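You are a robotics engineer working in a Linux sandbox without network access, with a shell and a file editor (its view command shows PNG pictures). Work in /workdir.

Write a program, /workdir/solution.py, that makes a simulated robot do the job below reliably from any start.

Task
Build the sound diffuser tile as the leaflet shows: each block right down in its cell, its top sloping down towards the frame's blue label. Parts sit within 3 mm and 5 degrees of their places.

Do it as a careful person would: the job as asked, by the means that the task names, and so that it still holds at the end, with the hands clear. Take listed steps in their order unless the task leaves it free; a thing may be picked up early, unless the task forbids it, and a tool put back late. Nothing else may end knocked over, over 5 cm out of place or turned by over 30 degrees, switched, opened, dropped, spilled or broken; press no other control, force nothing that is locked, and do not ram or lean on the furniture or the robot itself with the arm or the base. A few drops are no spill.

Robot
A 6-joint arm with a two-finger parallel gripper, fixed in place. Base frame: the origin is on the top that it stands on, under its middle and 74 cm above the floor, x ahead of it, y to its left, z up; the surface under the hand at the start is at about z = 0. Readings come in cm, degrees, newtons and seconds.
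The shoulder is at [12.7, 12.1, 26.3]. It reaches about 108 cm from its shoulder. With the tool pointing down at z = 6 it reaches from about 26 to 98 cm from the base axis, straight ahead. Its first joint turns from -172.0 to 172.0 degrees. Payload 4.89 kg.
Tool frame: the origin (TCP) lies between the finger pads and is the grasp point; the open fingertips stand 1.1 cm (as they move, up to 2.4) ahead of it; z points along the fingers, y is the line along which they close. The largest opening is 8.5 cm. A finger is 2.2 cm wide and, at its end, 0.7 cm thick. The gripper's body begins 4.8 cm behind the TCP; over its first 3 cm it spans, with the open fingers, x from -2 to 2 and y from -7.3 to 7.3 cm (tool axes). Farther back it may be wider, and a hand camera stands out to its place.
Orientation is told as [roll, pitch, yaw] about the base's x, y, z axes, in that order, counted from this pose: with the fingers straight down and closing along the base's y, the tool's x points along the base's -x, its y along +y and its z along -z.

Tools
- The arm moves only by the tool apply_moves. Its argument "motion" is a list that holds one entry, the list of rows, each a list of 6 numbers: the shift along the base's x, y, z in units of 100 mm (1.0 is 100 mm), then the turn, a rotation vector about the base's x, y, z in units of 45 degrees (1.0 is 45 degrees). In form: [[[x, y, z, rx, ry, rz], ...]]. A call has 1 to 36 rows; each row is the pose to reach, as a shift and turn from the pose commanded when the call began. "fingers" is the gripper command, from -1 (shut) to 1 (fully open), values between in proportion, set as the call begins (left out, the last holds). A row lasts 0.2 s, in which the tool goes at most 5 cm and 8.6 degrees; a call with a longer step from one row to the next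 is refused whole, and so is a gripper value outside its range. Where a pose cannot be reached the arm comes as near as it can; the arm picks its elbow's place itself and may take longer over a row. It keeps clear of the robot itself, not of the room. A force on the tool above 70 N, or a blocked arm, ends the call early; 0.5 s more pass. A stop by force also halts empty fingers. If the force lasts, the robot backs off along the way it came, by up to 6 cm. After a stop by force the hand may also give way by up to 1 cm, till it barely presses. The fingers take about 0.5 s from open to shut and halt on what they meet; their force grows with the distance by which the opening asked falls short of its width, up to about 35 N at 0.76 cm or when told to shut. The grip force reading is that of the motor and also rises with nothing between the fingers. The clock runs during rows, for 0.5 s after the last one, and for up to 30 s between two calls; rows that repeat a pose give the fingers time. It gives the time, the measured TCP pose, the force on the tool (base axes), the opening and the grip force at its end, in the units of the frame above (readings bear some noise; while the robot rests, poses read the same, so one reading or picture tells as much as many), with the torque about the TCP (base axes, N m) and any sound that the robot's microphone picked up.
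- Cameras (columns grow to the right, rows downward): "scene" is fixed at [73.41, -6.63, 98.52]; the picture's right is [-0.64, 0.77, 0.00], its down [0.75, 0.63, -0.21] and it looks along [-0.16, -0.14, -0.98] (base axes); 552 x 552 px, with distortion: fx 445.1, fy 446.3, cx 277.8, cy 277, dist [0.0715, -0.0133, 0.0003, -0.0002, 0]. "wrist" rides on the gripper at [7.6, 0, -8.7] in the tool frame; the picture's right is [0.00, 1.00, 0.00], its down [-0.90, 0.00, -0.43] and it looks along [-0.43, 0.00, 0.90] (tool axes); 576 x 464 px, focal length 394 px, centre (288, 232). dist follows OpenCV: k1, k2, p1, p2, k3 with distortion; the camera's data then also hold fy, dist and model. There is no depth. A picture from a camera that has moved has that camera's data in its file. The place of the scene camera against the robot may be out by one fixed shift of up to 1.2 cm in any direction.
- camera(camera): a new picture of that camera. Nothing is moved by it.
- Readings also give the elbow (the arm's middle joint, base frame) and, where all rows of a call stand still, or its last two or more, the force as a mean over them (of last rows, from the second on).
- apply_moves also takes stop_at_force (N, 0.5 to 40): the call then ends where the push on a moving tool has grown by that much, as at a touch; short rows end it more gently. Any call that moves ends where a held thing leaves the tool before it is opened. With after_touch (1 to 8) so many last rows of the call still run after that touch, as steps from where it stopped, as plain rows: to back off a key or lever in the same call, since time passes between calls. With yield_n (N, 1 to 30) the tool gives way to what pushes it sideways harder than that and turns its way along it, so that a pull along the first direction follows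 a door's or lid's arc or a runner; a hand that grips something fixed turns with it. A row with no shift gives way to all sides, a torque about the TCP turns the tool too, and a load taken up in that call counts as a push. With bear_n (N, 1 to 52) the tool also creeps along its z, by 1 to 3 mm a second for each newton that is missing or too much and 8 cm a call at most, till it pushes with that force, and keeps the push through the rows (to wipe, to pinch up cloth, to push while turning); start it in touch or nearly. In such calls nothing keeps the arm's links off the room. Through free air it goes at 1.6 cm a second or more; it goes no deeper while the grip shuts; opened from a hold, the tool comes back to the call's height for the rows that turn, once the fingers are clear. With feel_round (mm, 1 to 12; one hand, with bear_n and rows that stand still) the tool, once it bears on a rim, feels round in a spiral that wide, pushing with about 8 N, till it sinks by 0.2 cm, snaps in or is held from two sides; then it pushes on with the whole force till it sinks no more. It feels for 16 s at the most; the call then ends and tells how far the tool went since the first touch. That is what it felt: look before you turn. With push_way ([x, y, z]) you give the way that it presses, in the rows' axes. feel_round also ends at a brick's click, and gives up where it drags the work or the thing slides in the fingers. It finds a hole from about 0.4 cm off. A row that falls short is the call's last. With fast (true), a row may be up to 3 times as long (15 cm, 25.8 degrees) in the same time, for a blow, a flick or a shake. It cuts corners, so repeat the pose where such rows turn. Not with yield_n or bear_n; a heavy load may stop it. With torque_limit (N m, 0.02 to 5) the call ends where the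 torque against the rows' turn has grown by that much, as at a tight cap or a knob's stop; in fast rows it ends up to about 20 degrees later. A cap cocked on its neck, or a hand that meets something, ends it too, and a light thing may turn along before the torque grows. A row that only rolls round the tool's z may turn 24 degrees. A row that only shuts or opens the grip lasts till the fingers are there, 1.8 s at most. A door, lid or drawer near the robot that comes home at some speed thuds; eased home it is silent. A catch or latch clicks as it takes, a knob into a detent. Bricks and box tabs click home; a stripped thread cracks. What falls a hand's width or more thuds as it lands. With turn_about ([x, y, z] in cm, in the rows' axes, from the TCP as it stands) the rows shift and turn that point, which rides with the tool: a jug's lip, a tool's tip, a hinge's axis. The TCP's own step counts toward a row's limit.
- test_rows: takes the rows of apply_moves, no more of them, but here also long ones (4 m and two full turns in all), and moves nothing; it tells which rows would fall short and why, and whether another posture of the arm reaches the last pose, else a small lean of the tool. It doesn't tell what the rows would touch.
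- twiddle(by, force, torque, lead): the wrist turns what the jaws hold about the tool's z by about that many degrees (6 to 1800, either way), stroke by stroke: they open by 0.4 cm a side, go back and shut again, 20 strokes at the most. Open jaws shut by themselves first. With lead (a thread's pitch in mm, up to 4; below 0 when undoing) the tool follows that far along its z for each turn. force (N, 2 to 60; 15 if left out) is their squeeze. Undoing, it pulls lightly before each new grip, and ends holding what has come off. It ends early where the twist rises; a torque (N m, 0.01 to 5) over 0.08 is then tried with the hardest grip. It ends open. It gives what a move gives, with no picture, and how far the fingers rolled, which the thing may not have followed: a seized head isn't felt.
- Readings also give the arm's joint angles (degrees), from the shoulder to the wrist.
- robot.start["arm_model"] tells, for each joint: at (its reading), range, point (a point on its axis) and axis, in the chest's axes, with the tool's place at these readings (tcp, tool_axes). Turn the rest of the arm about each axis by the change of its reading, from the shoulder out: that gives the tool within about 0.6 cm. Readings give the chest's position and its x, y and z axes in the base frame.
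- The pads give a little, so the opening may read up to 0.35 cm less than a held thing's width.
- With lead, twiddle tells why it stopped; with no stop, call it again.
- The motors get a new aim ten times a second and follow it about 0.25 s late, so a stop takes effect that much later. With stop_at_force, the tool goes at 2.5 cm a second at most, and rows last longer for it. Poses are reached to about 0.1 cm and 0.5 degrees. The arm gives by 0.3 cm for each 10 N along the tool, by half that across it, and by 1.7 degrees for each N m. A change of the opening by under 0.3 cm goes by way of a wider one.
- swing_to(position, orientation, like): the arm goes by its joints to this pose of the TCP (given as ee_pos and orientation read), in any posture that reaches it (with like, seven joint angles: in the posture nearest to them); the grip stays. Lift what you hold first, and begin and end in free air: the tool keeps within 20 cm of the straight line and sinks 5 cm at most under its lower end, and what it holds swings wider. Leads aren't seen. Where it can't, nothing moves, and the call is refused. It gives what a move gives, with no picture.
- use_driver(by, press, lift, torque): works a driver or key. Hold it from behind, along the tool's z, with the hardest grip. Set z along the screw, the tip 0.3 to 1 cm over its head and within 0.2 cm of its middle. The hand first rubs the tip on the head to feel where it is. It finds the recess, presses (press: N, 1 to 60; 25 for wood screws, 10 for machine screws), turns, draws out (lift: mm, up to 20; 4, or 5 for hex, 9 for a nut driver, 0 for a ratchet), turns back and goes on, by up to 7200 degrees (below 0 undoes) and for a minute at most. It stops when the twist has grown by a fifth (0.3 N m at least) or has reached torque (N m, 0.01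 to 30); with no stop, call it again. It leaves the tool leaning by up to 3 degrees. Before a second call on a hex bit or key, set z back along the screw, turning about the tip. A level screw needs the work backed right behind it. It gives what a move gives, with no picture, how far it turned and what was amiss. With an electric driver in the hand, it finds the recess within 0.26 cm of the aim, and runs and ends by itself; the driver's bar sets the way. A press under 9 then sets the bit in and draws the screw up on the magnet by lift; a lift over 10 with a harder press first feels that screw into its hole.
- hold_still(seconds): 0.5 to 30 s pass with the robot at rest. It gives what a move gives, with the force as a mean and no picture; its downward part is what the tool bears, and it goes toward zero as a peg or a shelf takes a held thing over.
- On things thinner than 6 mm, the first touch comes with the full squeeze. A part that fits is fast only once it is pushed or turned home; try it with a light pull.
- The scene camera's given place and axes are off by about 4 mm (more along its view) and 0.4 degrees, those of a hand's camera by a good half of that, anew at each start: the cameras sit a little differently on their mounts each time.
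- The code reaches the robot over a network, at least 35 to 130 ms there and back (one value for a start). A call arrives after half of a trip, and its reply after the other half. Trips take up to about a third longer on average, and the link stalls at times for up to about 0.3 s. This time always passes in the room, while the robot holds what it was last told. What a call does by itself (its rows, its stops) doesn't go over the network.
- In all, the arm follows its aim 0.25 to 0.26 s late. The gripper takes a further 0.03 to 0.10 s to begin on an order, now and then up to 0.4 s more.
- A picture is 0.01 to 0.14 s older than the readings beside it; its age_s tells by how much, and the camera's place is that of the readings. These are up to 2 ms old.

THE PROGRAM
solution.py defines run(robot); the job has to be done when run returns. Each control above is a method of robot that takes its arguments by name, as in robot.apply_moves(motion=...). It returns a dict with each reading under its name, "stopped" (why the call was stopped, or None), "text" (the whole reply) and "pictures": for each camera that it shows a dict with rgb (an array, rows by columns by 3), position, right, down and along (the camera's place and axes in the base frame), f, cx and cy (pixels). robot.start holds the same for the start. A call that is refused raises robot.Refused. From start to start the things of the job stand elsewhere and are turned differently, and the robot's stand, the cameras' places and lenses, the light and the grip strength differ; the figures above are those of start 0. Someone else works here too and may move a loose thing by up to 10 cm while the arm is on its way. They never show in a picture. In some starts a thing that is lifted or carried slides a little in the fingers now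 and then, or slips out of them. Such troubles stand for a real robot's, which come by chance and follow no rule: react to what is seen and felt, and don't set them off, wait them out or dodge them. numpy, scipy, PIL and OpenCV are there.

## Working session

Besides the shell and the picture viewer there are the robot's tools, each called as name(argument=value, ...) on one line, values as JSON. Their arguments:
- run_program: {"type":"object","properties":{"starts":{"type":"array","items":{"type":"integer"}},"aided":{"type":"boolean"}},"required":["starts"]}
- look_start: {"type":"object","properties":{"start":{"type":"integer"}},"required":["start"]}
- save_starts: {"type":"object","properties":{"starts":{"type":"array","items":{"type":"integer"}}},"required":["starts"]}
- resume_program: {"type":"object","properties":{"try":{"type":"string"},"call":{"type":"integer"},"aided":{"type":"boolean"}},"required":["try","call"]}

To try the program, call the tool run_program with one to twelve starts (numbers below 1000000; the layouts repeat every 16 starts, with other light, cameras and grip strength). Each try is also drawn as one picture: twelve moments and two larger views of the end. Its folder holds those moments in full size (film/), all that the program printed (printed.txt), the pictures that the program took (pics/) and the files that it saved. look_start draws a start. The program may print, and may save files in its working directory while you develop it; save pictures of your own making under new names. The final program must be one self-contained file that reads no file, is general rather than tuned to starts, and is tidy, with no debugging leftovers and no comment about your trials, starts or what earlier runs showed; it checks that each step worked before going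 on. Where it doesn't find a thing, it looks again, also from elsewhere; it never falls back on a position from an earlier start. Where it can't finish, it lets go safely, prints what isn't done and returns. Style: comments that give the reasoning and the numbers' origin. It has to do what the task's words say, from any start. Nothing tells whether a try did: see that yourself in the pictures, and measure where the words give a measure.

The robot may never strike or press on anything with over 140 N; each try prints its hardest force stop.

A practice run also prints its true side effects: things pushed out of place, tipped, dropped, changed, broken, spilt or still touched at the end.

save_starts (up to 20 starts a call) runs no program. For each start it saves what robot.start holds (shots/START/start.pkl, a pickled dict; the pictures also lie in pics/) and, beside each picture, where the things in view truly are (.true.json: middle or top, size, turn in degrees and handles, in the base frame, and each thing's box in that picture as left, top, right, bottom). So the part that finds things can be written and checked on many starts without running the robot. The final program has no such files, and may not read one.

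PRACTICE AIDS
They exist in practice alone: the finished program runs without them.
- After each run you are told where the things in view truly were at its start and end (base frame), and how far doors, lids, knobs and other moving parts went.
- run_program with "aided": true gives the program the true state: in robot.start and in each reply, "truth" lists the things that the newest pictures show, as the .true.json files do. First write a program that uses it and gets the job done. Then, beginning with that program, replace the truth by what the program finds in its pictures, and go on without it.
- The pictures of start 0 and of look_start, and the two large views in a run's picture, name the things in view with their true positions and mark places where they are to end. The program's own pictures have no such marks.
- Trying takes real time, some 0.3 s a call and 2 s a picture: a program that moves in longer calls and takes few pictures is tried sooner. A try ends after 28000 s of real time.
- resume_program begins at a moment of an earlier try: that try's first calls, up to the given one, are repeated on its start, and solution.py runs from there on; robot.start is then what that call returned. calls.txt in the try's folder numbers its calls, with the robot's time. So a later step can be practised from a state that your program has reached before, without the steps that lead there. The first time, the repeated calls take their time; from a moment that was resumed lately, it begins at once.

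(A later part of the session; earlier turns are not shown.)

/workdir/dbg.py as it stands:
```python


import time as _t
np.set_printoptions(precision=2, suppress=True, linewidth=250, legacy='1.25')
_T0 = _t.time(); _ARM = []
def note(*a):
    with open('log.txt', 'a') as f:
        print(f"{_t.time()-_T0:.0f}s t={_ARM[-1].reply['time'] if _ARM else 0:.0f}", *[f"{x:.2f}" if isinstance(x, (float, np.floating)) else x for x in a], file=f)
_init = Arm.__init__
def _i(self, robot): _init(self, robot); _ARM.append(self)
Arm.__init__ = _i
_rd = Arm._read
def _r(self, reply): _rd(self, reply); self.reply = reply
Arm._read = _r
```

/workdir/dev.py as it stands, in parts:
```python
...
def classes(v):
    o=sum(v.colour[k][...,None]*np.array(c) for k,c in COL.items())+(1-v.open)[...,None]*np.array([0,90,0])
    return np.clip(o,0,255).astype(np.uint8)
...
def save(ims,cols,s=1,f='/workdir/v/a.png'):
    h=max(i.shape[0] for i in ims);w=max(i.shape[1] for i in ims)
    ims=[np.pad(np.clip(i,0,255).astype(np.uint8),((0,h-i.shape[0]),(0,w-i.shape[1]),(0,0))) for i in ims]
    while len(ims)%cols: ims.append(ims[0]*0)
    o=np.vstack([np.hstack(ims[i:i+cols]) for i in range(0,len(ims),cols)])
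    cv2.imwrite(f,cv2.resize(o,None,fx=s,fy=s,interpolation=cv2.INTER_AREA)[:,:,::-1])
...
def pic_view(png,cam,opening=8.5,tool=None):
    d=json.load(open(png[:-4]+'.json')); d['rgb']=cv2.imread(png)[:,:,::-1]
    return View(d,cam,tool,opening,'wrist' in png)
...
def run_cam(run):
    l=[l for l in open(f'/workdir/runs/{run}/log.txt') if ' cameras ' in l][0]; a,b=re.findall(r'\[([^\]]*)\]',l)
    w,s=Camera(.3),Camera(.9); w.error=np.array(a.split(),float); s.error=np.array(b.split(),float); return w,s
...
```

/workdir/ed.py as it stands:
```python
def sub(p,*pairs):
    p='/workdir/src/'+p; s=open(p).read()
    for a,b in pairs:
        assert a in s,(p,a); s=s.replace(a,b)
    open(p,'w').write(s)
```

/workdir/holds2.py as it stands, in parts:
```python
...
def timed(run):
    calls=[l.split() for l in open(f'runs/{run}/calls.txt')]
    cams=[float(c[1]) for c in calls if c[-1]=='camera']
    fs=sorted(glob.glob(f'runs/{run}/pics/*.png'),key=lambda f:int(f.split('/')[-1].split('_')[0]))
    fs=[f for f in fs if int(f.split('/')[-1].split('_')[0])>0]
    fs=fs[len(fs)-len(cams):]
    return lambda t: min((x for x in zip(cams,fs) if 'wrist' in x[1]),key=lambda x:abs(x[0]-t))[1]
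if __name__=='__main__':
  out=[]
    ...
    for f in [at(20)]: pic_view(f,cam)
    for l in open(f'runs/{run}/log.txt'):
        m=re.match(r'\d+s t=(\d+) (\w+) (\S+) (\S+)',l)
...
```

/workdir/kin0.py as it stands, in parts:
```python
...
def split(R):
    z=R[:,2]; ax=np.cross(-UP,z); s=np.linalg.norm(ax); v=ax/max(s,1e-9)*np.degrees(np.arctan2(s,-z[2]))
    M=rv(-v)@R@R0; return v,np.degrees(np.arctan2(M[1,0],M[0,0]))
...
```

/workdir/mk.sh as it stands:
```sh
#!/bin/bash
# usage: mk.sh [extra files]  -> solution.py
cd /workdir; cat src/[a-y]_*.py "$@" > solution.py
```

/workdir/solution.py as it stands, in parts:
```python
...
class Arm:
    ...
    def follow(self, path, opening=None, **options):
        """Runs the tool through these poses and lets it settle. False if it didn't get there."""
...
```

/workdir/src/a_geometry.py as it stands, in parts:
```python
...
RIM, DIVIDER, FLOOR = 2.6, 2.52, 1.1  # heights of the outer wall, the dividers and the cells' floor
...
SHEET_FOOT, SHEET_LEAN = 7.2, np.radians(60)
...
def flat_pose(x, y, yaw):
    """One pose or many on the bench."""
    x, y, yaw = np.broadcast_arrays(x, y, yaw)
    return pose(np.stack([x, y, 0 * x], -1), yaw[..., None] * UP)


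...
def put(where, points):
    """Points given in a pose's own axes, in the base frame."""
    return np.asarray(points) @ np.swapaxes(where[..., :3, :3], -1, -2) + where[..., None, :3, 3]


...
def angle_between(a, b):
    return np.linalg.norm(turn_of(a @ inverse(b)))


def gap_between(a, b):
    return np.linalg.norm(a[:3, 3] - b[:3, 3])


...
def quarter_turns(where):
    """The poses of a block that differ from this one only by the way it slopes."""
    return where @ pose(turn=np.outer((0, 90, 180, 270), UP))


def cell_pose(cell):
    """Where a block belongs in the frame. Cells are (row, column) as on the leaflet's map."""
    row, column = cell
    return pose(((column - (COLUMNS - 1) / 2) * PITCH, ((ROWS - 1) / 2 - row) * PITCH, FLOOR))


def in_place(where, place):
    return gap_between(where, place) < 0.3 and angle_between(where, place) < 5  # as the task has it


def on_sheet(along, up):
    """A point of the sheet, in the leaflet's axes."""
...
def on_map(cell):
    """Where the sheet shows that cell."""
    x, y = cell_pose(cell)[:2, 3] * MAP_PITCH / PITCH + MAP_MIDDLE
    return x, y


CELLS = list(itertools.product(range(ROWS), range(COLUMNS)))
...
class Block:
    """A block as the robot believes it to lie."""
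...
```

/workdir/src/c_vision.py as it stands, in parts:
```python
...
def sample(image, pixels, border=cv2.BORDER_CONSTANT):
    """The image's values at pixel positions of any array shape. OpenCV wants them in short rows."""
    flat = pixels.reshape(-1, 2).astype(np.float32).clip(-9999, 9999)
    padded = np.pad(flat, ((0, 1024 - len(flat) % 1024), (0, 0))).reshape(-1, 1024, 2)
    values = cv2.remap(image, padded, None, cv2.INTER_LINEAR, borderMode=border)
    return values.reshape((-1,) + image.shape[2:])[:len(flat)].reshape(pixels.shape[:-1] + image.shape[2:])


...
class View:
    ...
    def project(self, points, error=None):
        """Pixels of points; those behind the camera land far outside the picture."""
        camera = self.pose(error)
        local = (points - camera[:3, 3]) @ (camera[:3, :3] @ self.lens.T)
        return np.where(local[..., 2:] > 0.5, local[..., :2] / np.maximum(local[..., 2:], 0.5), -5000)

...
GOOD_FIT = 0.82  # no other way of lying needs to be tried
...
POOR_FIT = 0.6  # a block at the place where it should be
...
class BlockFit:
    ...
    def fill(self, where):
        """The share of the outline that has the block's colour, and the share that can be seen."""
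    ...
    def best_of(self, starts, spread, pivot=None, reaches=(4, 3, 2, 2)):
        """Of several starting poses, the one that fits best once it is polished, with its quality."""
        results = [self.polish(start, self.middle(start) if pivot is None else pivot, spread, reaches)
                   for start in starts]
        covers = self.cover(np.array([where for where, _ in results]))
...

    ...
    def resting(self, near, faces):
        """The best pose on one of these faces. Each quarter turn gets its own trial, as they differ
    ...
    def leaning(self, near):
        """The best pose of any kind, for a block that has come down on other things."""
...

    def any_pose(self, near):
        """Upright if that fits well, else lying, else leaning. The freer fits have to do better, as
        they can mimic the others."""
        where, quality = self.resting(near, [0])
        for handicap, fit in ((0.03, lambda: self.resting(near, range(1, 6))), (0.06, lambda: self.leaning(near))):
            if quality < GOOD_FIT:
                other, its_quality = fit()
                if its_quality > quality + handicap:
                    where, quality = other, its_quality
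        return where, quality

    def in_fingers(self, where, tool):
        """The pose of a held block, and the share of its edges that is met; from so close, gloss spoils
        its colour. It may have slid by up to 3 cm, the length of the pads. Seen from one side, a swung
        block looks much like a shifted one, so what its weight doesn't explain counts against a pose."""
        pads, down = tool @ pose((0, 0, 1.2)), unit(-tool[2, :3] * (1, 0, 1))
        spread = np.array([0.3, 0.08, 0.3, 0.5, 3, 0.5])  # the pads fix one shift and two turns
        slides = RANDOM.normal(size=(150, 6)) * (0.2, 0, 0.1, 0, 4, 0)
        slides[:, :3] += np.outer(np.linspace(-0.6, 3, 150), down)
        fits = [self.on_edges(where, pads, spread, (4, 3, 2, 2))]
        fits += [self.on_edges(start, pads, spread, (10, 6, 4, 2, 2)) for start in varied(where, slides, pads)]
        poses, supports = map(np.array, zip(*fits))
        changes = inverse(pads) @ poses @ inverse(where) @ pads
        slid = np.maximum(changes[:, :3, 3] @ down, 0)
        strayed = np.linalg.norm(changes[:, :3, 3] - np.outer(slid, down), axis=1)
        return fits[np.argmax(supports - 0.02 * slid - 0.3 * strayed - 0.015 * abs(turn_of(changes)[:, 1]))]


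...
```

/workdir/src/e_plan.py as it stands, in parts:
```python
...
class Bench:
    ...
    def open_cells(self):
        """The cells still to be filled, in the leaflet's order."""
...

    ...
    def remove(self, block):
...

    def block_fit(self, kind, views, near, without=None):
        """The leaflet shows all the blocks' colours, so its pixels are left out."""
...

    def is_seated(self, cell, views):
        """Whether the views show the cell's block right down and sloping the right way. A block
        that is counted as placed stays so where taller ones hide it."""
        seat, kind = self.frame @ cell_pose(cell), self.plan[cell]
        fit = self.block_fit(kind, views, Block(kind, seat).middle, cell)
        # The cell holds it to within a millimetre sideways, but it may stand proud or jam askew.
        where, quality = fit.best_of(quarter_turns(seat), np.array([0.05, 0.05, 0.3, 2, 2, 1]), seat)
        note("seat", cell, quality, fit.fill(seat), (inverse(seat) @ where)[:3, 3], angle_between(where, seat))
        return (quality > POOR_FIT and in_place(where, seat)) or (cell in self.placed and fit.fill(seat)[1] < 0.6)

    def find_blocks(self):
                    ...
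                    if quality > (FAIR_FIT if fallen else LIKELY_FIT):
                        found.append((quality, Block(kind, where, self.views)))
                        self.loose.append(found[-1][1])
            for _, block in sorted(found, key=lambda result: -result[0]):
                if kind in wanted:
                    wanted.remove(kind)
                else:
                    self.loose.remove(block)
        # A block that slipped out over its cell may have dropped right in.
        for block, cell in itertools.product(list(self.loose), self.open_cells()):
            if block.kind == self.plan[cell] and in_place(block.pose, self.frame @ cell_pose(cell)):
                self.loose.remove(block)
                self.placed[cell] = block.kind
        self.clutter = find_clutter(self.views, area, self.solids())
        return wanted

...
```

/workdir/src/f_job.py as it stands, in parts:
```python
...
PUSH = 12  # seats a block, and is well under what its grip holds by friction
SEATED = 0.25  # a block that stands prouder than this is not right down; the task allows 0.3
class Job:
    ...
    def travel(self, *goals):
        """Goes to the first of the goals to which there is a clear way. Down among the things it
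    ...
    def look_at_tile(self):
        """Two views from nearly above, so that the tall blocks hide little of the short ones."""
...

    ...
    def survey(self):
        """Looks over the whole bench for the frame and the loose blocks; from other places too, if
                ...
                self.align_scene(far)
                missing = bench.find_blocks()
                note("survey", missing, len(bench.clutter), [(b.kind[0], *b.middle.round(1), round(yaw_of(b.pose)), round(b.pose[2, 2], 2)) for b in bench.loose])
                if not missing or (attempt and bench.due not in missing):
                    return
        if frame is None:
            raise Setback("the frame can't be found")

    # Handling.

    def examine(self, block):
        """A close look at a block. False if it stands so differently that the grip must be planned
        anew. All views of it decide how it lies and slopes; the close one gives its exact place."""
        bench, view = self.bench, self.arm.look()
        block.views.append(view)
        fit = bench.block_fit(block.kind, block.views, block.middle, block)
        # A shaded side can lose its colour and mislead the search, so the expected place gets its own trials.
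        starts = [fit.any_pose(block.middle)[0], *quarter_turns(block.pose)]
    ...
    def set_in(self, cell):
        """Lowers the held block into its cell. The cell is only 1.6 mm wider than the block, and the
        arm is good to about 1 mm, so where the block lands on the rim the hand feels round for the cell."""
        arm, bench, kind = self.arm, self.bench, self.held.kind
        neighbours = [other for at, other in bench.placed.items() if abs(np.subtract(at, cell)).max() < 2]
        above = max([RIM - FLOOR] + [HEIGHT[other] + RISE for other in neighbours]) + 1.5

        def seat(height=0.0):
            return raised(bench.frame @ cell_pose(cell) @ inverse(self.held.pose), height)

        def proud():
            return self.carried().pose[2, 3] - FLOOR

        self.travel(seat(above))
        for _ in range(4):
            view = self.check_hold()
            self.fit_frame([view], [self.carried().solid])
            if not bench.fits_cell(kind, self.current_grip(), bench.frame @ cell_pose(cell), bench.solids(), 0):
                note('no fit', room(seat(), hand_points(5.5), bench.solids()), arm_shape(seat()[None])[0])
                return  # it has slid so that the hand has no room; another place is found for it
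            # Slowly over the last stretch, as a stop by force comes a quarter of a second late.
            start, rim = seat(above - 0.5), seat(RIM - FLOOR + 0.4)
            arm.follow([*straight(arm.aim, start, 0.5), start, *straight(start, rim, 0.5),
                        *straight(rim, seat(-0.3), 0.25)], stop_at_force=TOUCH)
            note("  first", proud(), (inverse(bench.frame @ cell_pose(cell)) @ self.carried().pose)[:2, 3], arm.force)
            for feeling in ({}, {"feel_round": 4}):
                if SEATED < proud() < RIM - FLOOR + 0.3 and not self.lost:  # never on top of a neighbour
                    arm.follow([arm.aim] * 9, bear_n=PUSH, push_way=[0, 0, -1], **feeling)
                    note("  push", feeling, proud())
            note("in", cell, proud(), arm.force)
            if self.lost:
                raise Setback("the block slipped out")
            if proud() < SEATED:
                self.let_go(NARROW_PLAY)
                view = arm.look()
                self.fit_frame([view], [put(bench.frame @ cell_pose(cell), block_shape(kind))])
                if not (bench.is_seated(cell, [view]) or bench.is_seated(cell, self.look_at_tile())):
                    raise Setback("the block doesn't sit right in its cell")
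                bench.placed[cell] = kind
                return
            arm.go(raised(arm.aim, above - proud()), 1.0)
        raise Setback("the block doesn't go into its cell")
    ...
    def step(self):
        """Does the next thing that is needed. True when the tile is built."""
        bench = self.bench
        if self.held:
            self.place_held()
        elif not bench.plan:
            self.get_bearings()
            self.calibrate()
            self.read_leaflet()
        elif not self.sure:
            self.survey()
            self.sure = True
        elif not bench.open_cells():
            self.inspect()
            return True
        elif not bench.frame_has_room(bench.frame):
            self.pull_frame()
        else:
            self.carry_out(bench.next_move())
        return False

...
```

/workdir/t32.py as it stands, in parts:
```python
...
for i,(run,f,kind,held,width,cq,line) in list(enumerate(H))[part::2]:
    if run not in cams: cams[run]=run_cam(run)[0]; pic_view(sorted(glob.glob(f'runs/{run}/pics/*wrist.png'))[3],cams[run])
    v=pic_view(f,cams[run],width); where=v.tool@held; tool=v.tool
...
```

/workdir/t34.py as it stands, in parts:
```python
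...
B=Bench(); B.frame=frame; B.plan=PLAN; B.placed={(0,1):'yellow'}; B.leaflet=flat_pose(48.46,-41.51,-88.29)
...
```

View /workdir/v/a.png

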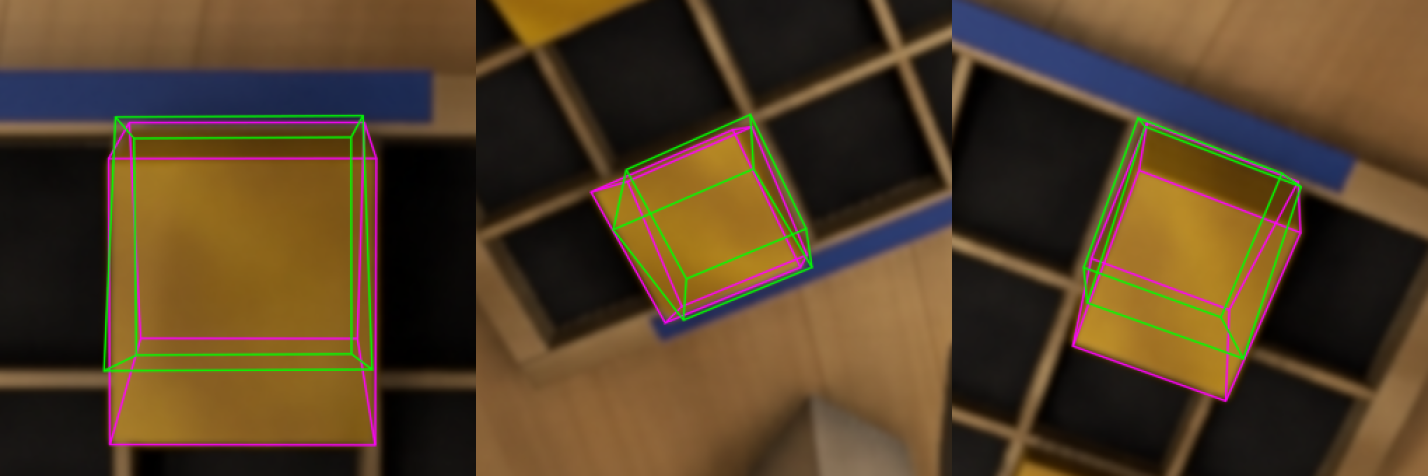

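```bash
cd /workdir && python - <<'E'
from ed import sub
s=open('src/c_vision.py').read()
a=s.index('    def any_pose'); b=s.index('    def in_fingers')
s=s[:a]+'''    def or_leaning(self, found, near):
        """A pose and its quality, unless that is short of good and a leaning pose does clearly better.
        It has to be clearly so, as the freer fit can mimic the other."""
        other = self.leaning(near) if found[1] < GOOD_FIT else found
        return other if other[1] > found[1] + 0.06 else found

    def any_pose(self, near):
        """Upright if that fits well, else lying, else leaning."""
        upright = self.resting(near, [0])
        lying = self.resting(near, range(1, 6)) if upright[1] < GOOD_FIT else upright
        return self.or_leaning(lying if lying[1] > upright[1] + 0.03 else upright, near)

'''+s[b:]
open('src/c_vision.py','w').write(s)
sub('e_plan.py',
('''        fit = self.block_fit(kind, views, Block(kind, seat).middle, cell)
        # The cell holds it to within a millimetre sideways, but it may stand proud or jam askew.
        where, quality = fit.best_of(quarter_turns(seat), np.array([0.05, 0.05, 0.3, 2, 2, 1]), seat)
''','''        middle = Block(kind, seat).middle
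        fit = self.block_fit(kind, views, middle, cell)
        # The cell holds it to within a millimetre sideways, but it may stand proud or jam askew.
        upright = fit.best_of(quarter_turns(seat), np.array([0.05, 0.05, 0.3, 2, 2, 1]), seat)
        where, quality = fit.or_leaning(upright, middle)
'''),
('note("seat", cell, quality,','note("seat", cell, quality, upright[1],'),
('''        # A block that slipped out over its cell may have dropped right in.
        for block, cell in itertools.product(list(self.loose), self.open_cells()):
            if block.kind == self.plan[cell] and in_place(block.pose, self.frame @ cell_pose(cell)):
                self.loose.remove(block)
                self.placed[cell] = block.kind
''',''),
('''        return (quality > POOR_FIT and in_place(where, seat)) or (cell in self.placed and fit.fill(seat)[1] < 0.6)
''','''        in_place = gap_between(where, seat) < 0.3 and angle_between(where, seat) < 5  # as the task has it
        return (quality > POOR_FIT and in_place) or (cell in self.placed and fit.fill(seat)[1] < 0.6)
'''))
sub('a_geometry.py',('''def in_place(where, place):
    return gap_between(where, place) < 0.3 and angle_between(where, place) < 5  # as the task has it


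''',''))
sub('f_job.py',
('''    # Handling.
''','''    def check_strays(self):
        """A block that slipped out over its cell may have dropped right in. The survey only tells that
        it is about there, so a close look decides."""
        bench = self.bench
        for block, cell in itertools.product(list(bench.loose), bench.open_cells()):
            seat = bench.frame @ cell_pose(cell)
            if block.kind == bench.plan[cell] and gap_between(block.pose, seat) < 1 and angle_between(block.pose, seat) < 15:
                views = self.look_at_tile()
                bench.loose.remove(block)
                if bench.is_seated(cell, views):
                    bench.placed[cell] = block.kind
                else:
                    bench.loose.append(block)

    # Handling.
'''),
('''            if block.kind == bench.plan[cell] and gap_between(block.pose, seat) < 1 and angle_between(block.pose, seat) < 15:
''','''            about_there = gap_between(block.pose, seat) < 1 and angle_between(block.pose, seat) < 15
            if block.kind == bench.plan[cell] and about_there:
'''),
('''            self.survey()
''','''            self.survey()
            self.check_strays()
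'''),
('''        self.travel(seat(above))
''','''        def press(**feeling):
            if proud() < RIM - FLOOR + 0.3 and not self.lost:  # never on top of a neighbour
                arm.follow([arm.aim] * 9, bear_n=PUSH, push_way=[0, 0, -1], **feeling)
                note("  push", feeling, proud(), arm.force)

        self.travel(seat(above))
'''),
('''            for feeling in ({}, {"feel_round": 4}):
                if SEATED < proud() < RIM - FLOOR + 0.3 and not self.lost:  # never on top of a neighbour
                    arm.follow([arm.aim] * 9, bear_n=PUSH, push_way=[0, 0, -1], **feeling)
                    note("  push", feeling, proud())
''','''            press()
            if proud() > SEATED:
                press(feel_round=4)
'''),
('''        """Lowers the held block into its cell. The cell is only 1.6 mm wider than the block, and the
        arm is good to about 1 mm, so where the block lands on the rim the hand feels round for the cell."""
''','''        """Lowers the held block into its cell and presses it home. The cell is only 1.6 mm wider than
        the block, and the arm is good to about 1 mm, so on the rim the hand feels round for the cell."""
'''),
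)
E
grep -n "in_place" src/*.py; ./mk.sh dbg.py; grep -v '^\s*note(' solution.py | awk 'length>120 {print FNR": "$0}'; cat >> t34.py <<'E'
print([B.is_seated((2,1),views) for views in ([V[0]],V[1:],V)], B.is_seated((0,1),V[1:]))
E
python t34.py | tail -1; grep -v "cand\|cameras\| frame 0.[6-9]" runs/021_start12/log.txt | sed 's/^[0-9]*s //' | cut -c1-150 | sed -n '10,40p;72,100p'
```

```text
src/e_plan.py:178:        in_place = gap_between(where, seat) < 0.3 and angle_between(where, seat) < 5  # as the task has it
src/e_plan.py:179:        return (quality > POOR_FIT and in_place) or (cell in self.placed and fit.fill(seat)[1] < 0.6)
1722:         print(f"{_t.time()-_T0:.0f}s t={_ARM[-1].reply['time'] if _ARM else 0:.0f}", *[f"{x:.2f}" if isinstance(x, (float, np.floating)) else x for x in a], file=f)
[False, False, False] True
t=87 seat (0, 1) 0.87 (0.9002116, 1.0) [-0.01 -0.01 -0.08] 0.44
t=93 examine yellow 0.79 0.79 0.10 0.15 1.00 -0.00
t=101 before closing 0.80 0.02 [-0.   -0.03 -0.08]
t=105 HARNESS wrong yellow 180
t=118   first 1.80 [0.01 0.01] [ 2.9 -2.1  1.5]
t=118 in (2, 1) 1.80 [ 2.9 -2.1  1.5]
t=122   first 1.74 [-0.04  0.1 ] [-0.4  0.   0.2]
t=125   push {} 0.41
t=142   push {'feel_round': 4} 0.38
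t=142 in (2, 1) 0.38 [-0.08  0.03  7.76]
t=146   first 0.40 [ 0.03 -0.03] [ 0.2 -1.1  0.8]
t=149   push {} 0.36
t=166   push {'feel_round': 4} 0.35
t=166 in (2, 1) 0.35 [ 0.13 -0.01  7.77]
t=170   first 0.37 [-0.04  0.09] [-0.3  0.1  0.7]
t=173   push {} 0.36
t=190   push {'feel_round': 4} 0.36
t=190 in (2, 1) 0.36 [-0.02 -0.06  7.68]
t=191 SETBACK the block doesn't go into its cell None [ 54.81 -28.97   7.92]
t=192 hold 0.73 [-0.02  0.03  1.73] 2.54
t=202 hold 0.77 [ 0.36 -0.02  1.39] 19.61
t=207 down 0.46 [ 0.5 -0.6 -0.1]
t=210 examine yellow 0.93 0.94 1.39 176.09 1.00 0.00
t=226 survey [] 17 [('r', 31.1, -40.4, 5.6, 66, 1.0), ('r', 87.2, -44.3, 5.6, 136, 1.0), ('t', 38.7, -16.4, 3.1, 22, 1.0), ('t', 31.5, -30.4, 3.1, 86,
t=241 examine yellow 0.86 0.85 0.07 0.55 1.00 0.00
t=247 before closing 0.78 0.02 [ 0.04 -0.03  0.05]
t=262 hold 0.87 [ 0.11 -0.03 -0.13] 0.76
t=267   first 0.14 [-0.03  0.07] [-0.3 -1.2  0.8]
t=267 in (2, 1) 0.14 [-0.3 -1.2  0.8]
t=270 seat (2, 1) 0.87 (0.87049127, 1.0) [ 0.   -0.01  0.07] 0.65
t=276 examine teal 0.87 0.95 0.07 0.91 1.00 0.00
t=461 hold 0.97 [-0.04 -0.06  0.01] 0.54
t=467   first 1.26 [-0.08  0.  ] [-1.  -0.8 -0.3]
t=470   push {} -0.02
t=470 in (0, 0) -0.02 [-1.88  0.46  7.37]
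t=474 seat (0, 0) 0.97 (0.9931071, 1.0) [ 0.01  0.   -0.1 ] 0.37
t=474 HARNESS shift
t=474 pull 5.00 8.00
t=499 examine white 0.79 0.82 0.11 0.05 1.00 0.00
t=507 before closing 0.75 0.03 [-0.03 -0.06 -0.02]
t=520 hold 0.91 [0.06 0.06 0.01] 0.47
t=520 frame 0.09 [-0.34 -0.09] 0.52
t=520 SETBACK the frame is not where it was None [ 50.13 -28.11  17.83]
t=522 hold 0.91 [ 0.  0. -0.] 0.09
t=531 hold 0.88 [-0.02  0.01  0.03] 0.26
t=536 down 0.16 [-0.5  0.6  0.6]
t=540 examine white 0.97 0.97 0.12 0.53 1.00 0.00
t=550 survey [] 13 [('r', 31.0, -40.5, 5.6, 67, 1.0), ('r', 87.3, -44.4, 5.6, 136, 1.0), ('w', 53.7, -15.3, 4.3, -179, 1.0), ('w', 22.1, -37.0, 4.3, -
t=559 examine white 0.91 0.95 0.03 0.39 1.00 0.00
t=565 before closing 0.84 0.02 [-0.12 -0.11 -0.08]
t=573 hold 0.95 [-0.02 -0.11  0.01] 0.40
t=581   first 0.04 [-0.02  0.05] [ 0.5 -0.4  0. ]
t=581 in (2, 2) 0.04 [ 0.5 -0.4  0. ]
t=584 seat (2, 2) 0.94 (0.9924108, 1.0) [-0.01 -0.02 -0.01] 0.42
t=588 examine white 0.91 0.91 0.05 1.04 1.00 -0.00
t=594 before closing 0.87 0.00 [ 0.03 -0.03 -0.02]
t=602 hold 0.98 [-0.02 -0.01  0.01] 0.24
t=611   first 0.01 [-0.05  0.06] [0.3 0.5 0. ]
t=611 in (1, 3) 0.01 [0.3 0.5 0. ]
t=614 seat (1, 3) 0.99 (0.99844265, 1.0) [-0.03  0.01  0.02] 0.16
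```

```bash
cd /workdir && python - <<'E'
from ed import sub
sub('f_job.py',('''            if proud() < SEATED:
''','''            if proud() < 2 * SEATED:  # so deep in, the rest is the error of the hold; the camera will tell
'''))
E
./mk.sh dbg.py; sed -n '/def set_in/,/def set_down/p' solution.py
```

```text
    def set_in(self, cell):
        """Lowers the held block into its cell and presses it home. The cell is only 1.6 mm wider than
        the block, and the arm is good to about 1 mm, so on the rim the hand feels round for the cell."""
        arm, bench, kind = self.arm, self.bench, self.held.kind
        neighbours = [other for at, other in bench.placed.items() if abs(np.subtract(at, cell)).max() < 2]
        above = max([RIM - FLOOR] + [HEIGHT[other] + RISE for other in neighbours]) + 1.5

        def seat(height=0.0):
            return raised(bench.frame @ cell_pose(cell) @ inverse(self.held.pose), height)

        def proud():
            return self.carried().pose[2, 3] - FLOOR

        def press(**feeling):
            if proud() < RIM - FLOOR + 0.3 and not self.lost:  # never on top of a neighbour
                arm.follow([arm.aim] * 9, bear_n=PUSH, push_way=[0, 0, -1], **feeling)
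                note("  push", feeling, proud(), arm.force)

        self.travel(seat(above))
        for _ in range(4):
            view = self.check_hold()
            self.fit_frame([view], [self.carried().solid])
            if not bench.fits_cell(kind, self.current_grip(), bench.frame @ cell_pose(cell), bench.solids(), 0):
                note('no fit', room(seat(), hand_points(5.5), bench.solids()), arm_shape(seat()[None])[0])
                return  # it has slid so that the hand has no room; another place is found for it
            # Slowly over the last stretch, as a stop by force comes a quarter of a second late.
            start, rim = seat(above - 0.5), seat(RIM - FLOOR + 0.4)
            arm.follow([*straight(arm.aim, start, 0.5), start, *straight(start, rim, 0.5),
                        *straight(rim, seat(-0.3), 0.25)], stop_at_force=TOUCH)
            note("  first", proud(), (inverse(bench.frame @ cell_pose(cell)) @ self.carried().pose)[:2, 3], arm.force)
            press()
            if proud() > SEATED:
                press(feel_round=4)
            note("in", cell, proud(), arm.force)
            if self.lost:
                raise Setback("the block slipped out")
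            if proud() < 2 * SEATED:  # so deep in, the rest is the error of the hold; the camera will tell
                self.let_go(NARROW_PLAY)
                view = arm.look()
                self.fit_frame([view], [put(bench.frame @ cell_pose(cell), block_shape(kind))])
                if not (bench.is_seated(cell, [view]) or bench.is_seated(cell, self.look_at_tile())):
                    raise Setback("the block doesn't sit right in its cell")
                bench.placed[cell] = kind
                return
            arm.go(raised(arm.aim, above - proud()), 1.0)
        raise Setback("the block doesn't go into its cell")

    def set_down(self, goal):
```

run_program(starts=[33,36,39,40,43,45,46,47])

```text
start 33: the program ran to its end; ended at 443 s after 205 calls; force stops 0; side effects: none; picture: runs/022_start33/film.png
truly, at the start (base frame, cm): diffuser frame middle [57.7, -34.8, 1.3], turned 162.0 degrees; short diffuser block middle [63.6, -14.5, 2.3], turned -103.0 degrees; short diffuser block middle [33.9, -12.3, 2.3], turned -159.0 degrees; medium diffuser block middle [51.2, -15.7, 3.5], turned -12.0 degrees; medium diffuser block middle [90.8, -24.1, 3.5], turned -108.0 degrees; medium diffuser block middle [37.1, -30.9, 3.5], turned 105.0 degrees; tall diffuser block middle [82.6, -32.4, 4.8], turned -64.0 degrees; tall diffuser block middle [29.9, -33.6, 4.8], turned -8.0 degrees; tall diffuser block middle [85.7, -40.1, 4.8], turned -34.0 degrees; tallest diffuser block middle [33.5, -42.6, 6.0], turned 137.0 degrees; tallest diffuser block middle [98.1, -36.1, 6.0], turned 147.0 degrees
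truly, at the end (base frame, cm): diffuser frame middle [57.9, -34.5, 1.3], turned 163.0 degrees; short diffuser block middle [58.8, -39.9, 3.4], turned 163.0 degrees; short diffuser block middle [61.7, -30.6, 3.4], turned 163.0 degrees; medium diffuser block middle [49.4, -37.0, 4.6], turned 163.0 degrees; medium diffuser block middle [66.3, -32.0, 4.6], turned 163.0 degrees; medium diffuser block middle [55.6, -33.8, 4.6], turned 163.0 degrees; tall diffuser block middle [63.4, -41.4, 5.9], turned 163.0 degrees; tall diffuser block middle [57.0, -29.1, 5.9], turned 163.0 degrees; tall diffuser block middle [50.9, -32.3, 5.9], turned 163.0 degrees; tallest diffuser block middle [54.1, -38.5, 7.1], turned 162.0 degrees; tallest diffuser block middle [60.2, -35.2, 7.1], turned 163.0 degrees; leaflet middle [58.1, -57.7, 20.3], turned -179.0 degrees
The tile is built.

start 36: the program ran to its end; ended at 594 s after 257 calls; force stops 0; side effects: none; picture: runs/022_start36/film.png
truly, at the start (base frame, cm): diffuser frame middle [35.7, -42.7, 1.3], turned 174.0 degrees; short diffuser block middle [24.0, -24.7, 2.3], turned -23.0 degrees; short diffuser block middle [23.3, -72.0, 2.3], turned -66.0 degrees; medium diffuser block middle [11.8, -50.0, 3.5], turned 113.0 degrees; medium diffuser block middle [15.9, -30.3, 3.5], turned 156.0 degrees; medium diffuser block middle [34.4, -56.7, 3.5], turned 159.0 degrees; tall diffuser block middle [35.5, -25.5, 4.8], turned 43.0 degrees; tall diffuser block middle [48.5, -72.2, 4.8], turned 39.0 degrees; tall diffuser block middle [49.0, -15.1, 4.8], turned -83.0 degrees; tallest diffuser block middle [39.9, -64.8, 6.0], turned -116.0 degrees; tallest diffuser block middle [32.9, -11.9, 6.0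], turned -153.0 degrees; leaflet middle [57.6, -41.2, 20.3], turned -87.0 degrees
truly, at the end (base frame, cm): diffuser frame middle [35.1, -42.4, 1.3], turned -168.0 degrees; short diffuser block middle [38.4, -46.7, 3.4], turned -169.0 degrees; short diffuser block middle [36.5, -37.2, 3.4], turned -168.0 degrees; medium diffuser block middle [41.3, -36.1, 4.6], turned -168.0 degrees; medium diffuser block middle [32.7, -42.9, 4.6], turned -168.0 degrees; medium diffuser block middle [28.9, -48.6, 4.6], turned -168.0 degrees; tall diffuser block middle [31.7, -38.1, 5.9], turned -168.0 degrees; tall diffuser block middle [28.0, -43.9, 5.9], turned -168.0 degrees; tall diffuser block middle [43.3, -45.7, 5.9], turned -168.0 degrees; tallest diffuser block middle [33.7, -47.7, 7.1], turned -168.0 degrees; tallest diffuser block middle [37.5, -41.9, 7.1], turned -168.0 degrees; leaflet middle [57.6, -41.2, 20.3], turned -87.0 degrees
Looking again: the arm was stopped on its way.
The tile is built.

start 39: the program ran to its end; ended at 565 s after 259 calls; force stops 0; side effects: none; picture: runs/022_start39/film.png
truly, at the start (base frame, cm): diffuser frame middle [67.7, -35.8, 1.3], turned -98.0 degrees; short diffuser block middle [84.2, -23.1, 2.3], turned -118.0 degrees; short diffuser block middle [38.4, -23.2, 2.3], turned -151.0 degrees; medium diffuser block middle [51.5, -22.6, 3.5], turned 38.0 degrees; medium diffuser block middle [81.3, -7.5, 3.5], turned 167.0 degrees; medium diffuser block middle [48.5, -33.9, 3.5], turned 161.0 degrees; tall diffuser block middle [84.0, -39.3, 4.8], turned -161.0 degrees; tall diffuser block middle [40.4, -31.7, 4.8], turned 38.0 degrees; tall diffuser block middle [92.0, -33.1, 4.8],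 turned 19.0 degrees; tallest diffuser block middle [45.3, -41.8, 6.0], turned 174.0 degrees; tallest diffuser block middle [97.3, -25.5, 6.0], turned -144.0 degrees
truly, at the end (base frame, cm): diffuser frame middle [67.3, -34.7, 1.3], turned -82.0 degrees; short diffuser block middle [71.7, -31.6, 3.4], turned -82.0 degrees; short diffuser block middle [62.1, -33.0, 3.4], turned -82.0 degrees; medium diffuser block middle [67.7, -37.2, 4.6], turned -82.0 degrees; medium diffuser block middle [61.5, -28.2, 4.6], turned -82.0 degrees; medium diffuser block middle [73.2, -41.3, 4.6], turned -82.0 degrees; tall diffuser block middle [71.1, -26.8, 5.9], turned -82.0 degrees; tall diffuser block middle [62.8, -37.8, 5.9], turned -82.0 degrees; tall diffuser block middle [68.4, -42.0, 5.9], turned -82.0 degrees; tallest diffuser block middle [72.5, -36.5, 7.1], turned -82.0 degrees; tallest diffuser block middle [66.9, -32.3, 7.1], turned -82.0 degrees; leaflet middle [67.8, -56.8, 20.3], turned 179.0 degrees
Looking again: the arm was stopped on its way.
The tile is built.

start 40: the program ran to its end; ended at 463 s after 219 calls; force stops 0; side effects: none; picture: runs/022_start40/film.png
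truly, at the start (base frame, cm): diffuser frame middle [47.6, -36.3, 1.3], turned -65.0 degrees; short diffuser block middle [67.1, -20.7, 2.3], turned -117.0 degrees; medium diffuser block middle [37.5, -16.1, 3.5], turned -52.0 degrees; medium diffuser block middle [80.0, -28.8, 3.5], turned -170.0 degrees; medium diffuser block middle [30.0, -25.1, 3.5], turned 62.0 degrees; tall diffuser block middle [65.8, -32.6, 4.8], turned -66.0 degrees; tall diffuser block middle [21.7, -40.7, 4.8], turned 18.0 degrees; tall diffuser block middle [68.4, -39.5, 4.8], turned -4.0 degrees; tallest diffuser block middle [28.8, -39.7, 6.0], turned -16.0 degrees; tallest diffuser block middle [78.4, -41.7, 6.0], turned 104.0 degrees; leaflet middle [47.5, -57.5, 20.3], turned -178.0 degrees
truly, at the end (base frame, cm): diffuser frame middle [47.2, -35.4, 1.3], turned -65.0 degrees; short diffuser block middle [50.6, -31.1, 3.4], turned -65.0 degrees; short diffuser block middle [41.7, -35.3, 3.4], turned -65.0 degrees; medium diffuser block middle [48.2, -37.6, 4.6], turned -65.0 degrees; medium diffuser block middle [39.7, -30.9, 4.6], turned -65.0 degrees; medium diffuser block middle [54.7, -39.9, 4.6], turned -65.0 degrees; tall diffuser block middle [48.5, -26.7, 5.9], turned -65.0 degrees; tall diffuser block middle [50.3, -42.0, 5.9], turned -65.0 degrees; tall diffuser block middle [43.8, -39.7, 5.9], turned -65.0 degrees; tallest diffuser block middle [52.6, -35.5, 7.1], turned -65.0 degrees; tallest diffuser block middle [46.1, -33.2, 7.1], turned -65.0 degrees; leaflet middle [47.5, -57.5, 20.3], turned -178.0 degrees
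Looking again: a teal block is not where it was.
The tile is built.

start 43: the program ran to its end; ended at 515 s after 227 calls; force stops 0; side effects: none; picture: runs/022_start43/film.png
truly, at the start (base frame, cm): diffuser frame middle [55.6, -26.7, 1.3], turned 83.0 degrees; short diffuser block middle [73.5, -19.4, 2.3], turned -97.0 degrees; short diffuser block middle [27.8, -28.7, 2.3], turned -150.0 degrees; medium diffuser block middle [39.5, -23.5, 3.5], turned -21.0 degrees; medium diffuser block middle [84.9, -20.4, 3.5], turned -11.0 degrees; medium diffuser block middle [41.2, -38.4, 3.5], turned 115.0 degrees; tall diffuser block middle [79.9, -31.6, 4.8], turned 165.0 degrees; tall diffuser block middle [18.5, -25.2, 4.8], turned 102.0 degrees; tall diffuser block middle [72.9, -40.9, 4.8], turned -11.0 degrees; tallest diffuser block middle [29.9, -42.0, 6.0], turned -1.0 degrees; tallest diffuser block middle [89.3, -29.5, 6.0], turned -74.0 degrees
truly, at the end (base frame, cm): diffuser frame middle [55.7, -26.6, 1.3], turned 82.0 degrees; short diffuser block middle [50.5, -28.4, 3.4], turned 82.0 degrees; short diffuser block middle [60.1, -29.8, 3.4], turned 82.0 degrees; medium diffuser block middle [52.0, -18.7, 4.6], turned 82.0 degrees; medium diffuser block middle [59.4, -34.6, 4.6], turned 82.0 degrees; medium diffuser block middle [56.1, -24.2, 4.6], turned 82.0 degrees; tall diffuser block middle [60.9, -24.9, 5.9], turned 81.0 degrees; tall diffuser block middle [56.8, -19.4, 5.9], turned 82.0 degrees; tall diffuser block middle [49.8, -33.2, 5.9], turned 82.0 degrees; tallest diffuser block middle [51.2, -23.5, 7.1], turned 82.0 degrees; tallest diffuser block middle [55.3, -29.0, 7.1], turned 82.0 degrees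; leaflet middle [58.2, -57.6, 20.3], turned 180.0 degrees
Looking again: the arm was stopped on its way.
The tile is built.

start 45: the program ran to its end; ended at 467 s after 224 calls; force stops 0; side effects: none; picture: runs/022_start45/film.png
truly, at the start (base frame, cm): diffuser frame middle [55.8, -31.9, 1.3], turned 173.0 degrees; short diffuser block middle [80.9, -24.4, 2.3], turned -67.0 degrees; short diffuser block middle [28.1, -34.9, 2.3], turned 154.0 degrees; medium diffuser block middle [37.4, -20.2, 3.5], turned -4.0 degrees; medium diffuser block middle [82.8, -16.1, 3.5], turned 91.0 degrees; medium diffuser block middle [38.9, -30.8, 3.5], turned 87.0 degrees; tall diffuser block middle [76.7, -34.9, 4.8], turned 4.0 degrees; tall diffuser block middle [22.7, -22.9, 4.8], turned -164.0 degrees; tall diffuser block middle [76.3, -41.7, 4.8], turned -24.0 degrees; tallest diffuser block middle [38.8, -41.3, 6.0], turned -129.0 degrees; tallest diffuser block middle [96.2, -36.1, 6.0], turned 154.0 degrees; leaflet middle [58.4, -58.3, 20.3], turned -179.0 degrees; output valve middle [11.4, -29.0, 5.5], turned 180.0 degrees; valve shield middle [10.7, -37.5, 2.7], turned 0.0 degrees; small valve middle [8.4, -23.0, 3.9], turned 180.0 degrees
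truly, at the end (base frame, cm): diffuser frame middle [55.9, -31.8, 1.3], turned 173.0 degrees; short diffuser block middle [58.9, -27.2, 3.4], turned 173.0 degrees; short diffuser block middle [57.8, -36.9, 3.4], turned 173.0 degrees; medium diffuser block middle [53.5, -31.5, 4.6], turned 173.0 degrees; medium diffuser block middle [63.7, -27.8, 4.6], turned 173.0 degrees; medium diffuser block middle [48.1, -35.8, 4.6], turned 174.0 degrees; tall diffuser block middle [62.6, -37.5, 5.9], turned 173.0 degrees; tall diffuser block middle [48.6, -30.9, 5.9], turned 173.0 degrees; tall diffuser block middle [54.0, -26.6, 5.9], turned 174.0 degrees; tallest diffuser block middle [52.9, -36.3, 7.1], turned 174.0 degrees; tallest diffuser block middle [58.3, -32.0, 7.1], turned 173.0 degrees; leaflet middle [58.4, -58.3, 20.3], turned -179.0 degrees
Looking again: the arm was stopped on its way.
The tile is built.

start 46: the program ran to its end; ended at 516 s after 229 calls; force stops 0; side effects: none; picture: runs/022_start46/film.png
truly, at the start (base frame, cm): diffuser frame middle [23.0, 63.2, 1.3], turned -89.0 degrees; short diffuser block middle [13.4, 83.3, 2.3], turned -18.0 degrees; short diffuser block middle [7.6, 37.7, 2.3], turned -114.0 degrees; medium diffuser block middle [15.4, 47.8, 3.5], turned 97.0 degrees; medium diffuser block middle [24.2, 89.5, 3.5], turned 139.0 degrees; medium diffuser block middle [34.1, 47.6, 3.5], turned 168.0 degrees; tall diffuser block middle [27.1, 80.3, 4.8], turned -13.0 degrees; tall diffuser block middle [26.6, 36.4, 4.8], turned 152.0 degrees; tall diffuser block middle [38.4, 86.8, 4.8], turned 165.0 degrees; tallest diffuser block middle [37.3, 35.1, 6.0], turned -150.0 degrees; tallest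 diffuser block middle [33.5, 95.3, 6.0], turned -132.0 degrees; valve shield middle [32.5, 15.7, 2.7], turned 90.0 degrees; output valve middle [24.0, 16.4, 5.5], turned -90.0 degrees; rectifier valve middle [24.0, 10.2, 5.7], turned -90.0 degrees; valve shield middle [32.5, 8.7, 2.7], turned 90.0 degrees; small valve middle [18.0, 13.4, 3.9], turned -90.0 degrees
truly, at the end (base frame, cm): diffuser frame middle [22.3, 63.3, 1.3], turned -88.0 degrees; short diffuser block middle [27.1, 65.9, 3.4], turned -88.0 degrees; short diffuser block middle [17.4, 65.6, 3.4], turned -88.0 degrees; medium diffuser block middle [27.4, 56.1, 4.6], turned -88.0 degrees; medium diffuser block middle [17.2, 70.5, 4.6], turned -88.0 degrees; medium diffuser block middle [22.4, 60.9, 4.6], turned -88.0 degrees; tall diffuser block middle [27.0, 70.8, 5.9], turned -88.0 degrees; tall diffuser block middle [17.5, 60.7, 5.9], turned -88.0 degrees; tall diffuser block middle [22.5, 56.0, 5.9], turned -88.0 degrees; tallest diffuser block middle [27.3, 61.0, 7.1], turned -88.0 degrees; tallest diffuser block middle [22.2, 65.8, 7.1], turned -88.0 degrees; leaflet middle [52.3, 63.0, 20.3], turned -90.0 degrees
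The tile is built.

start 47: the program ran to its end; ended at 493 s after 238 calls; force stops 0; side effects: none; picture: runs/022_start47/film.png
truly, at the start (base frame, cm): diffuser frame middle [61.9, -36.7, 1.3], turned 173.0 degrees; short diffuser block middle [73.1, -13.6, 2.3], turned -92.0 degrees; short diffuser block middle [33.9, -16.0, 2.3], turned 156.0 degrees; medium diffuser block middle [43.8, -23.3, 3.5], turned 110.0 degrees; medium diffuser block middle [85.4, -11.3, 3.5], turned 31.0 degrees; medium diffuser block middle [41.1, -32.5, 3.5], turned 100.0 degrees; tall diffuser block middle [69.8, -20.6, 4.8], turned -161.0 degrees; tall diffuser block middle [33.4, -31.6, 4.8], turned 113.0 degrees; tall diffuser block middle [88.2, -38.2, 4.8], turned 83.0 degrees; tallest diffuser block middle [37.6, -39.5, 6.0], turned -173.0 degrees; tallest diffuser block middle [89.9, -24.0, 6.0], turned -156.0 degrees; valve shield middle [15.7, -37.5, 2.7], turned 0.0 degrees; output valve middle [16.4, -29.0, 5.5], turned 180.0 degrees; valve shield middle [8.7, -37.5, 2.7], turned 0.0 degrees; leaflet middle [63.5, -57.6, 20.3], turned -179.0 degrees; rectifier valve middle [10.2, -29.0, 5.7], turned -180.0 degrees
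truly, at the end (base frame, cm): diffuser frame middle [61.8, -36.6, 1.3], turned 173.0 degrees; short diffuser block middle [63.7, -41.7, 3.4], turned 173.0 degrees; short diffuser block middle [64.8, -32.1, 3.4], turned 173.0 degrees; medium diffuser block middle [59.4, -36.3, 4.6], turned 173.0 degrees; medium diffuser block middle [69.7, -32.6, 4.6], turned 173.0 degrees; medium diffuser block middle [54.0, -40.6, 4.6], turned 173.0 degrees; tall diffuser block middle [68.5, -42.4, 5.9], turned 173.0 degrees; tall diffuser block middle [54.6, -35.7, 5.9], turned 173.0 degrees; tall diffuser block middle [60.0, -31.5, 5.9], turned 173.0 degrees; tallest diffuser block middle [58.8, -41.2, 7.1], turned 173.0 degrees; tallest diffuser block middle [64.3, -36.9, 7.1], turned 173.0 degrees; leaflet middle [63.5, -57.6, 20.3], turned -179.0 degrees
Looking again: the leaflet can't be read.
Looking again: a teal block is not where it was.
The tile is built.
```

```bash
cd /workdir && ls runs/022_start47; grep -H "bearings\|leaflet" runs/022_*/log.txt | sed 's/runs.022_//; s/.log.txt//' | cut -c1-120; grep -H "SETBACK\| hold 0.[0-6]\|examine [a-z]* 0.[0-6]\|examine [a-z]* 0... 0.[0-6]\|before closing 0.[0-6]\| seat (., .) 0.[0-6]\| frame 0.[0-5]\|no fit\|survey \['" runs/022*/log.txt | sed 's/runs.022_//; s/.log.txt//' | cut -c1-150
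```

```text
calls.txt
film
film.png
log.txt
pics
printed.txt
solution.py
start33:5s t=4 bearings 0 0.81 True
start33:30s t=30 leaflet 0.72 [ 58.09 -48.52] -179.68 wyrt-rtwtyw-
start36:4s t=4 bearings 0 0.80 True
start36:22s t=22 leaflet 0.73 [ 48.4 -42.1] -86.91 wyrt-rtwtyw-
start39:5s t=3 bearings 0 0.76 True
start39:27s t=27 leaflet 0.73 [ 68.23 -47.69] 177.66 wyrt-rtwtyw-
start40:4s t=3 bearings 0 0.74 True
start40:25s t=26 leaflet 0.72 [ 47.3 -47.8] -177.55 wyrt-rtwtyw-
start43:4s t=3 bearings 0 0.81 True
start43:28s t=28 leaflet 0.70 [ 58.22 -48.47] 178.74 None
start43:32s t=31 leaflet 0.63 [ 57.48 -48.17] -179.36 None
start43:37s t=35 leaflet 0.73 [ 58.59 -48.38] 179.32 wyrt-rtwtyw-
start45:5s t=4 bearings 0 0.74 True
start45:27s t=26 leaflet 0.73 [ 58.44 -48.66] -178.79 wyrt-rtwtyw-
start46:4s t=3 bearings 0 0.82 True
start46:28s t=27 leaflet 0.72 [43.17 63.24] -90.92 wyrt-rtwtyw-
start47:5s t=4 bearings 0 0.77 True
start47:27s t=28 leaflet 0.71 [ 63.49 -48.53] 179.89 None
start47:30s t=30 leaflet 0.68 [ 62.73 -48.18] -178.31 None
start47:34s t=34 leaflet 0.70 [ 63.48 -48.06] -178.71 None
start47:34s t=34 SETBACK the leaflet can't be read None [ 48.26 -43.58  43.63]
start47:40s t=39 bearings 0 0.75 True
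start47:65s t=62 leaflet 0.73 [ 63.49 -48.5 ] -179.52 wyrt-rtwtyw-
start36:455s t=348 examine white 0.68 0.81 0.30 0.32 1.00 0.00
start36:467s t=361 SETBACK the arm was stopped on its way stopped in row 7: the held thing left the tool; the commanded pose is now the measured one [
start39:540s t=429 SETBACK the arm was stopped on its way stopped in row 8: the held thing left the tool; the commanded pose is now the measured one [
start40:222s t=180 examine teal 0.42 0.61 5.06 175.97 1.00 0.00
start40:222s t=180 SETBACK a teal block is not where it was None [ 37.49 -15.98  13.57]
start43:275s t=226 SETBACK the arm was stopped on its way stopped in row 8: the held thing left the tool; the commanded pose is now the measured one [
start45:154s t=124 before closing 0.62 0.06 [-0.01 -0.05 -0.03]
start45:285s t=239 SETBACK the arm was stopped on its way stopped in row 18: the held thing left the tool; the commanded pose is now the measured one 
start47:34s t=34 SETBACK the leaflet can't be read None [ 48.26 -43.58  43.63]
start47:263s t=238 before closing 0.06 0.23 [-0.02  0.08 -0.2 ]
start47:263s t=238 SETBACK a teal block is not where it was None [ 43.74 -23.25   5.55]
```

```bash
cd /workdir && cat > t35.py <<'E'
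exec(open('holds2.py').read().split("if __name__")[0])
import os
ims=[]; D=[]
for run in sorted(r for r in os.listdir('runs') if r[:3]>='014'):
    try: at=timed(run); cam=run_cam(run)[0]
    except Exception as e: continue
    for f in sorted(glob.glob(f'runs/{run}/pics/*wrist.png'))[:5]: pic_view(f,cam)
    for l in open(f'runs/{run}/log.txt'):
        m=re.match(r'\d+s t=(\d+) leaflet (\S+) \[(.*)\] (\S+) (\S+)',l)
        if not m: continue
        f=at(float(m.group(1))); v=pic_view(f,cam); L=flat_pose(*map(float,m.group(3).split()),float(m.group(4)))
        D.append((run,f,L,cam.error,cam.wood))
        a,u=np.meshgrid(np.linspace(4,21,170),np.linspace(13,0,130)); pts=np.stack([a,u*np.cos(SHEET_LEAN),SHEET_FOOT+u*np.sin(SHEET_LEAN)],-1)
        px=v.project(put(L,pts.reshape(-1,3))).reshape(130,170,2); im=sample(v.image,px).astype(np.uint8); c=sample(classes(v),px)
        for cell in CELLS:
            x,y=on_map(cell); cv2.circle(im,(int((x-4)*10),int((13-y)*10)),4,(255,0,255),1)
        cv2.putText(im,run[9:]+m.group(5)[:4],(0,10),0,.4,(0,0,255)); ims.append(np.vstack([im,c]))
pickle.dump(D,open('v/leaf.pkl','wb'))
save(ims,9,1)
E
python t35.py
```

```text
(no output)
```

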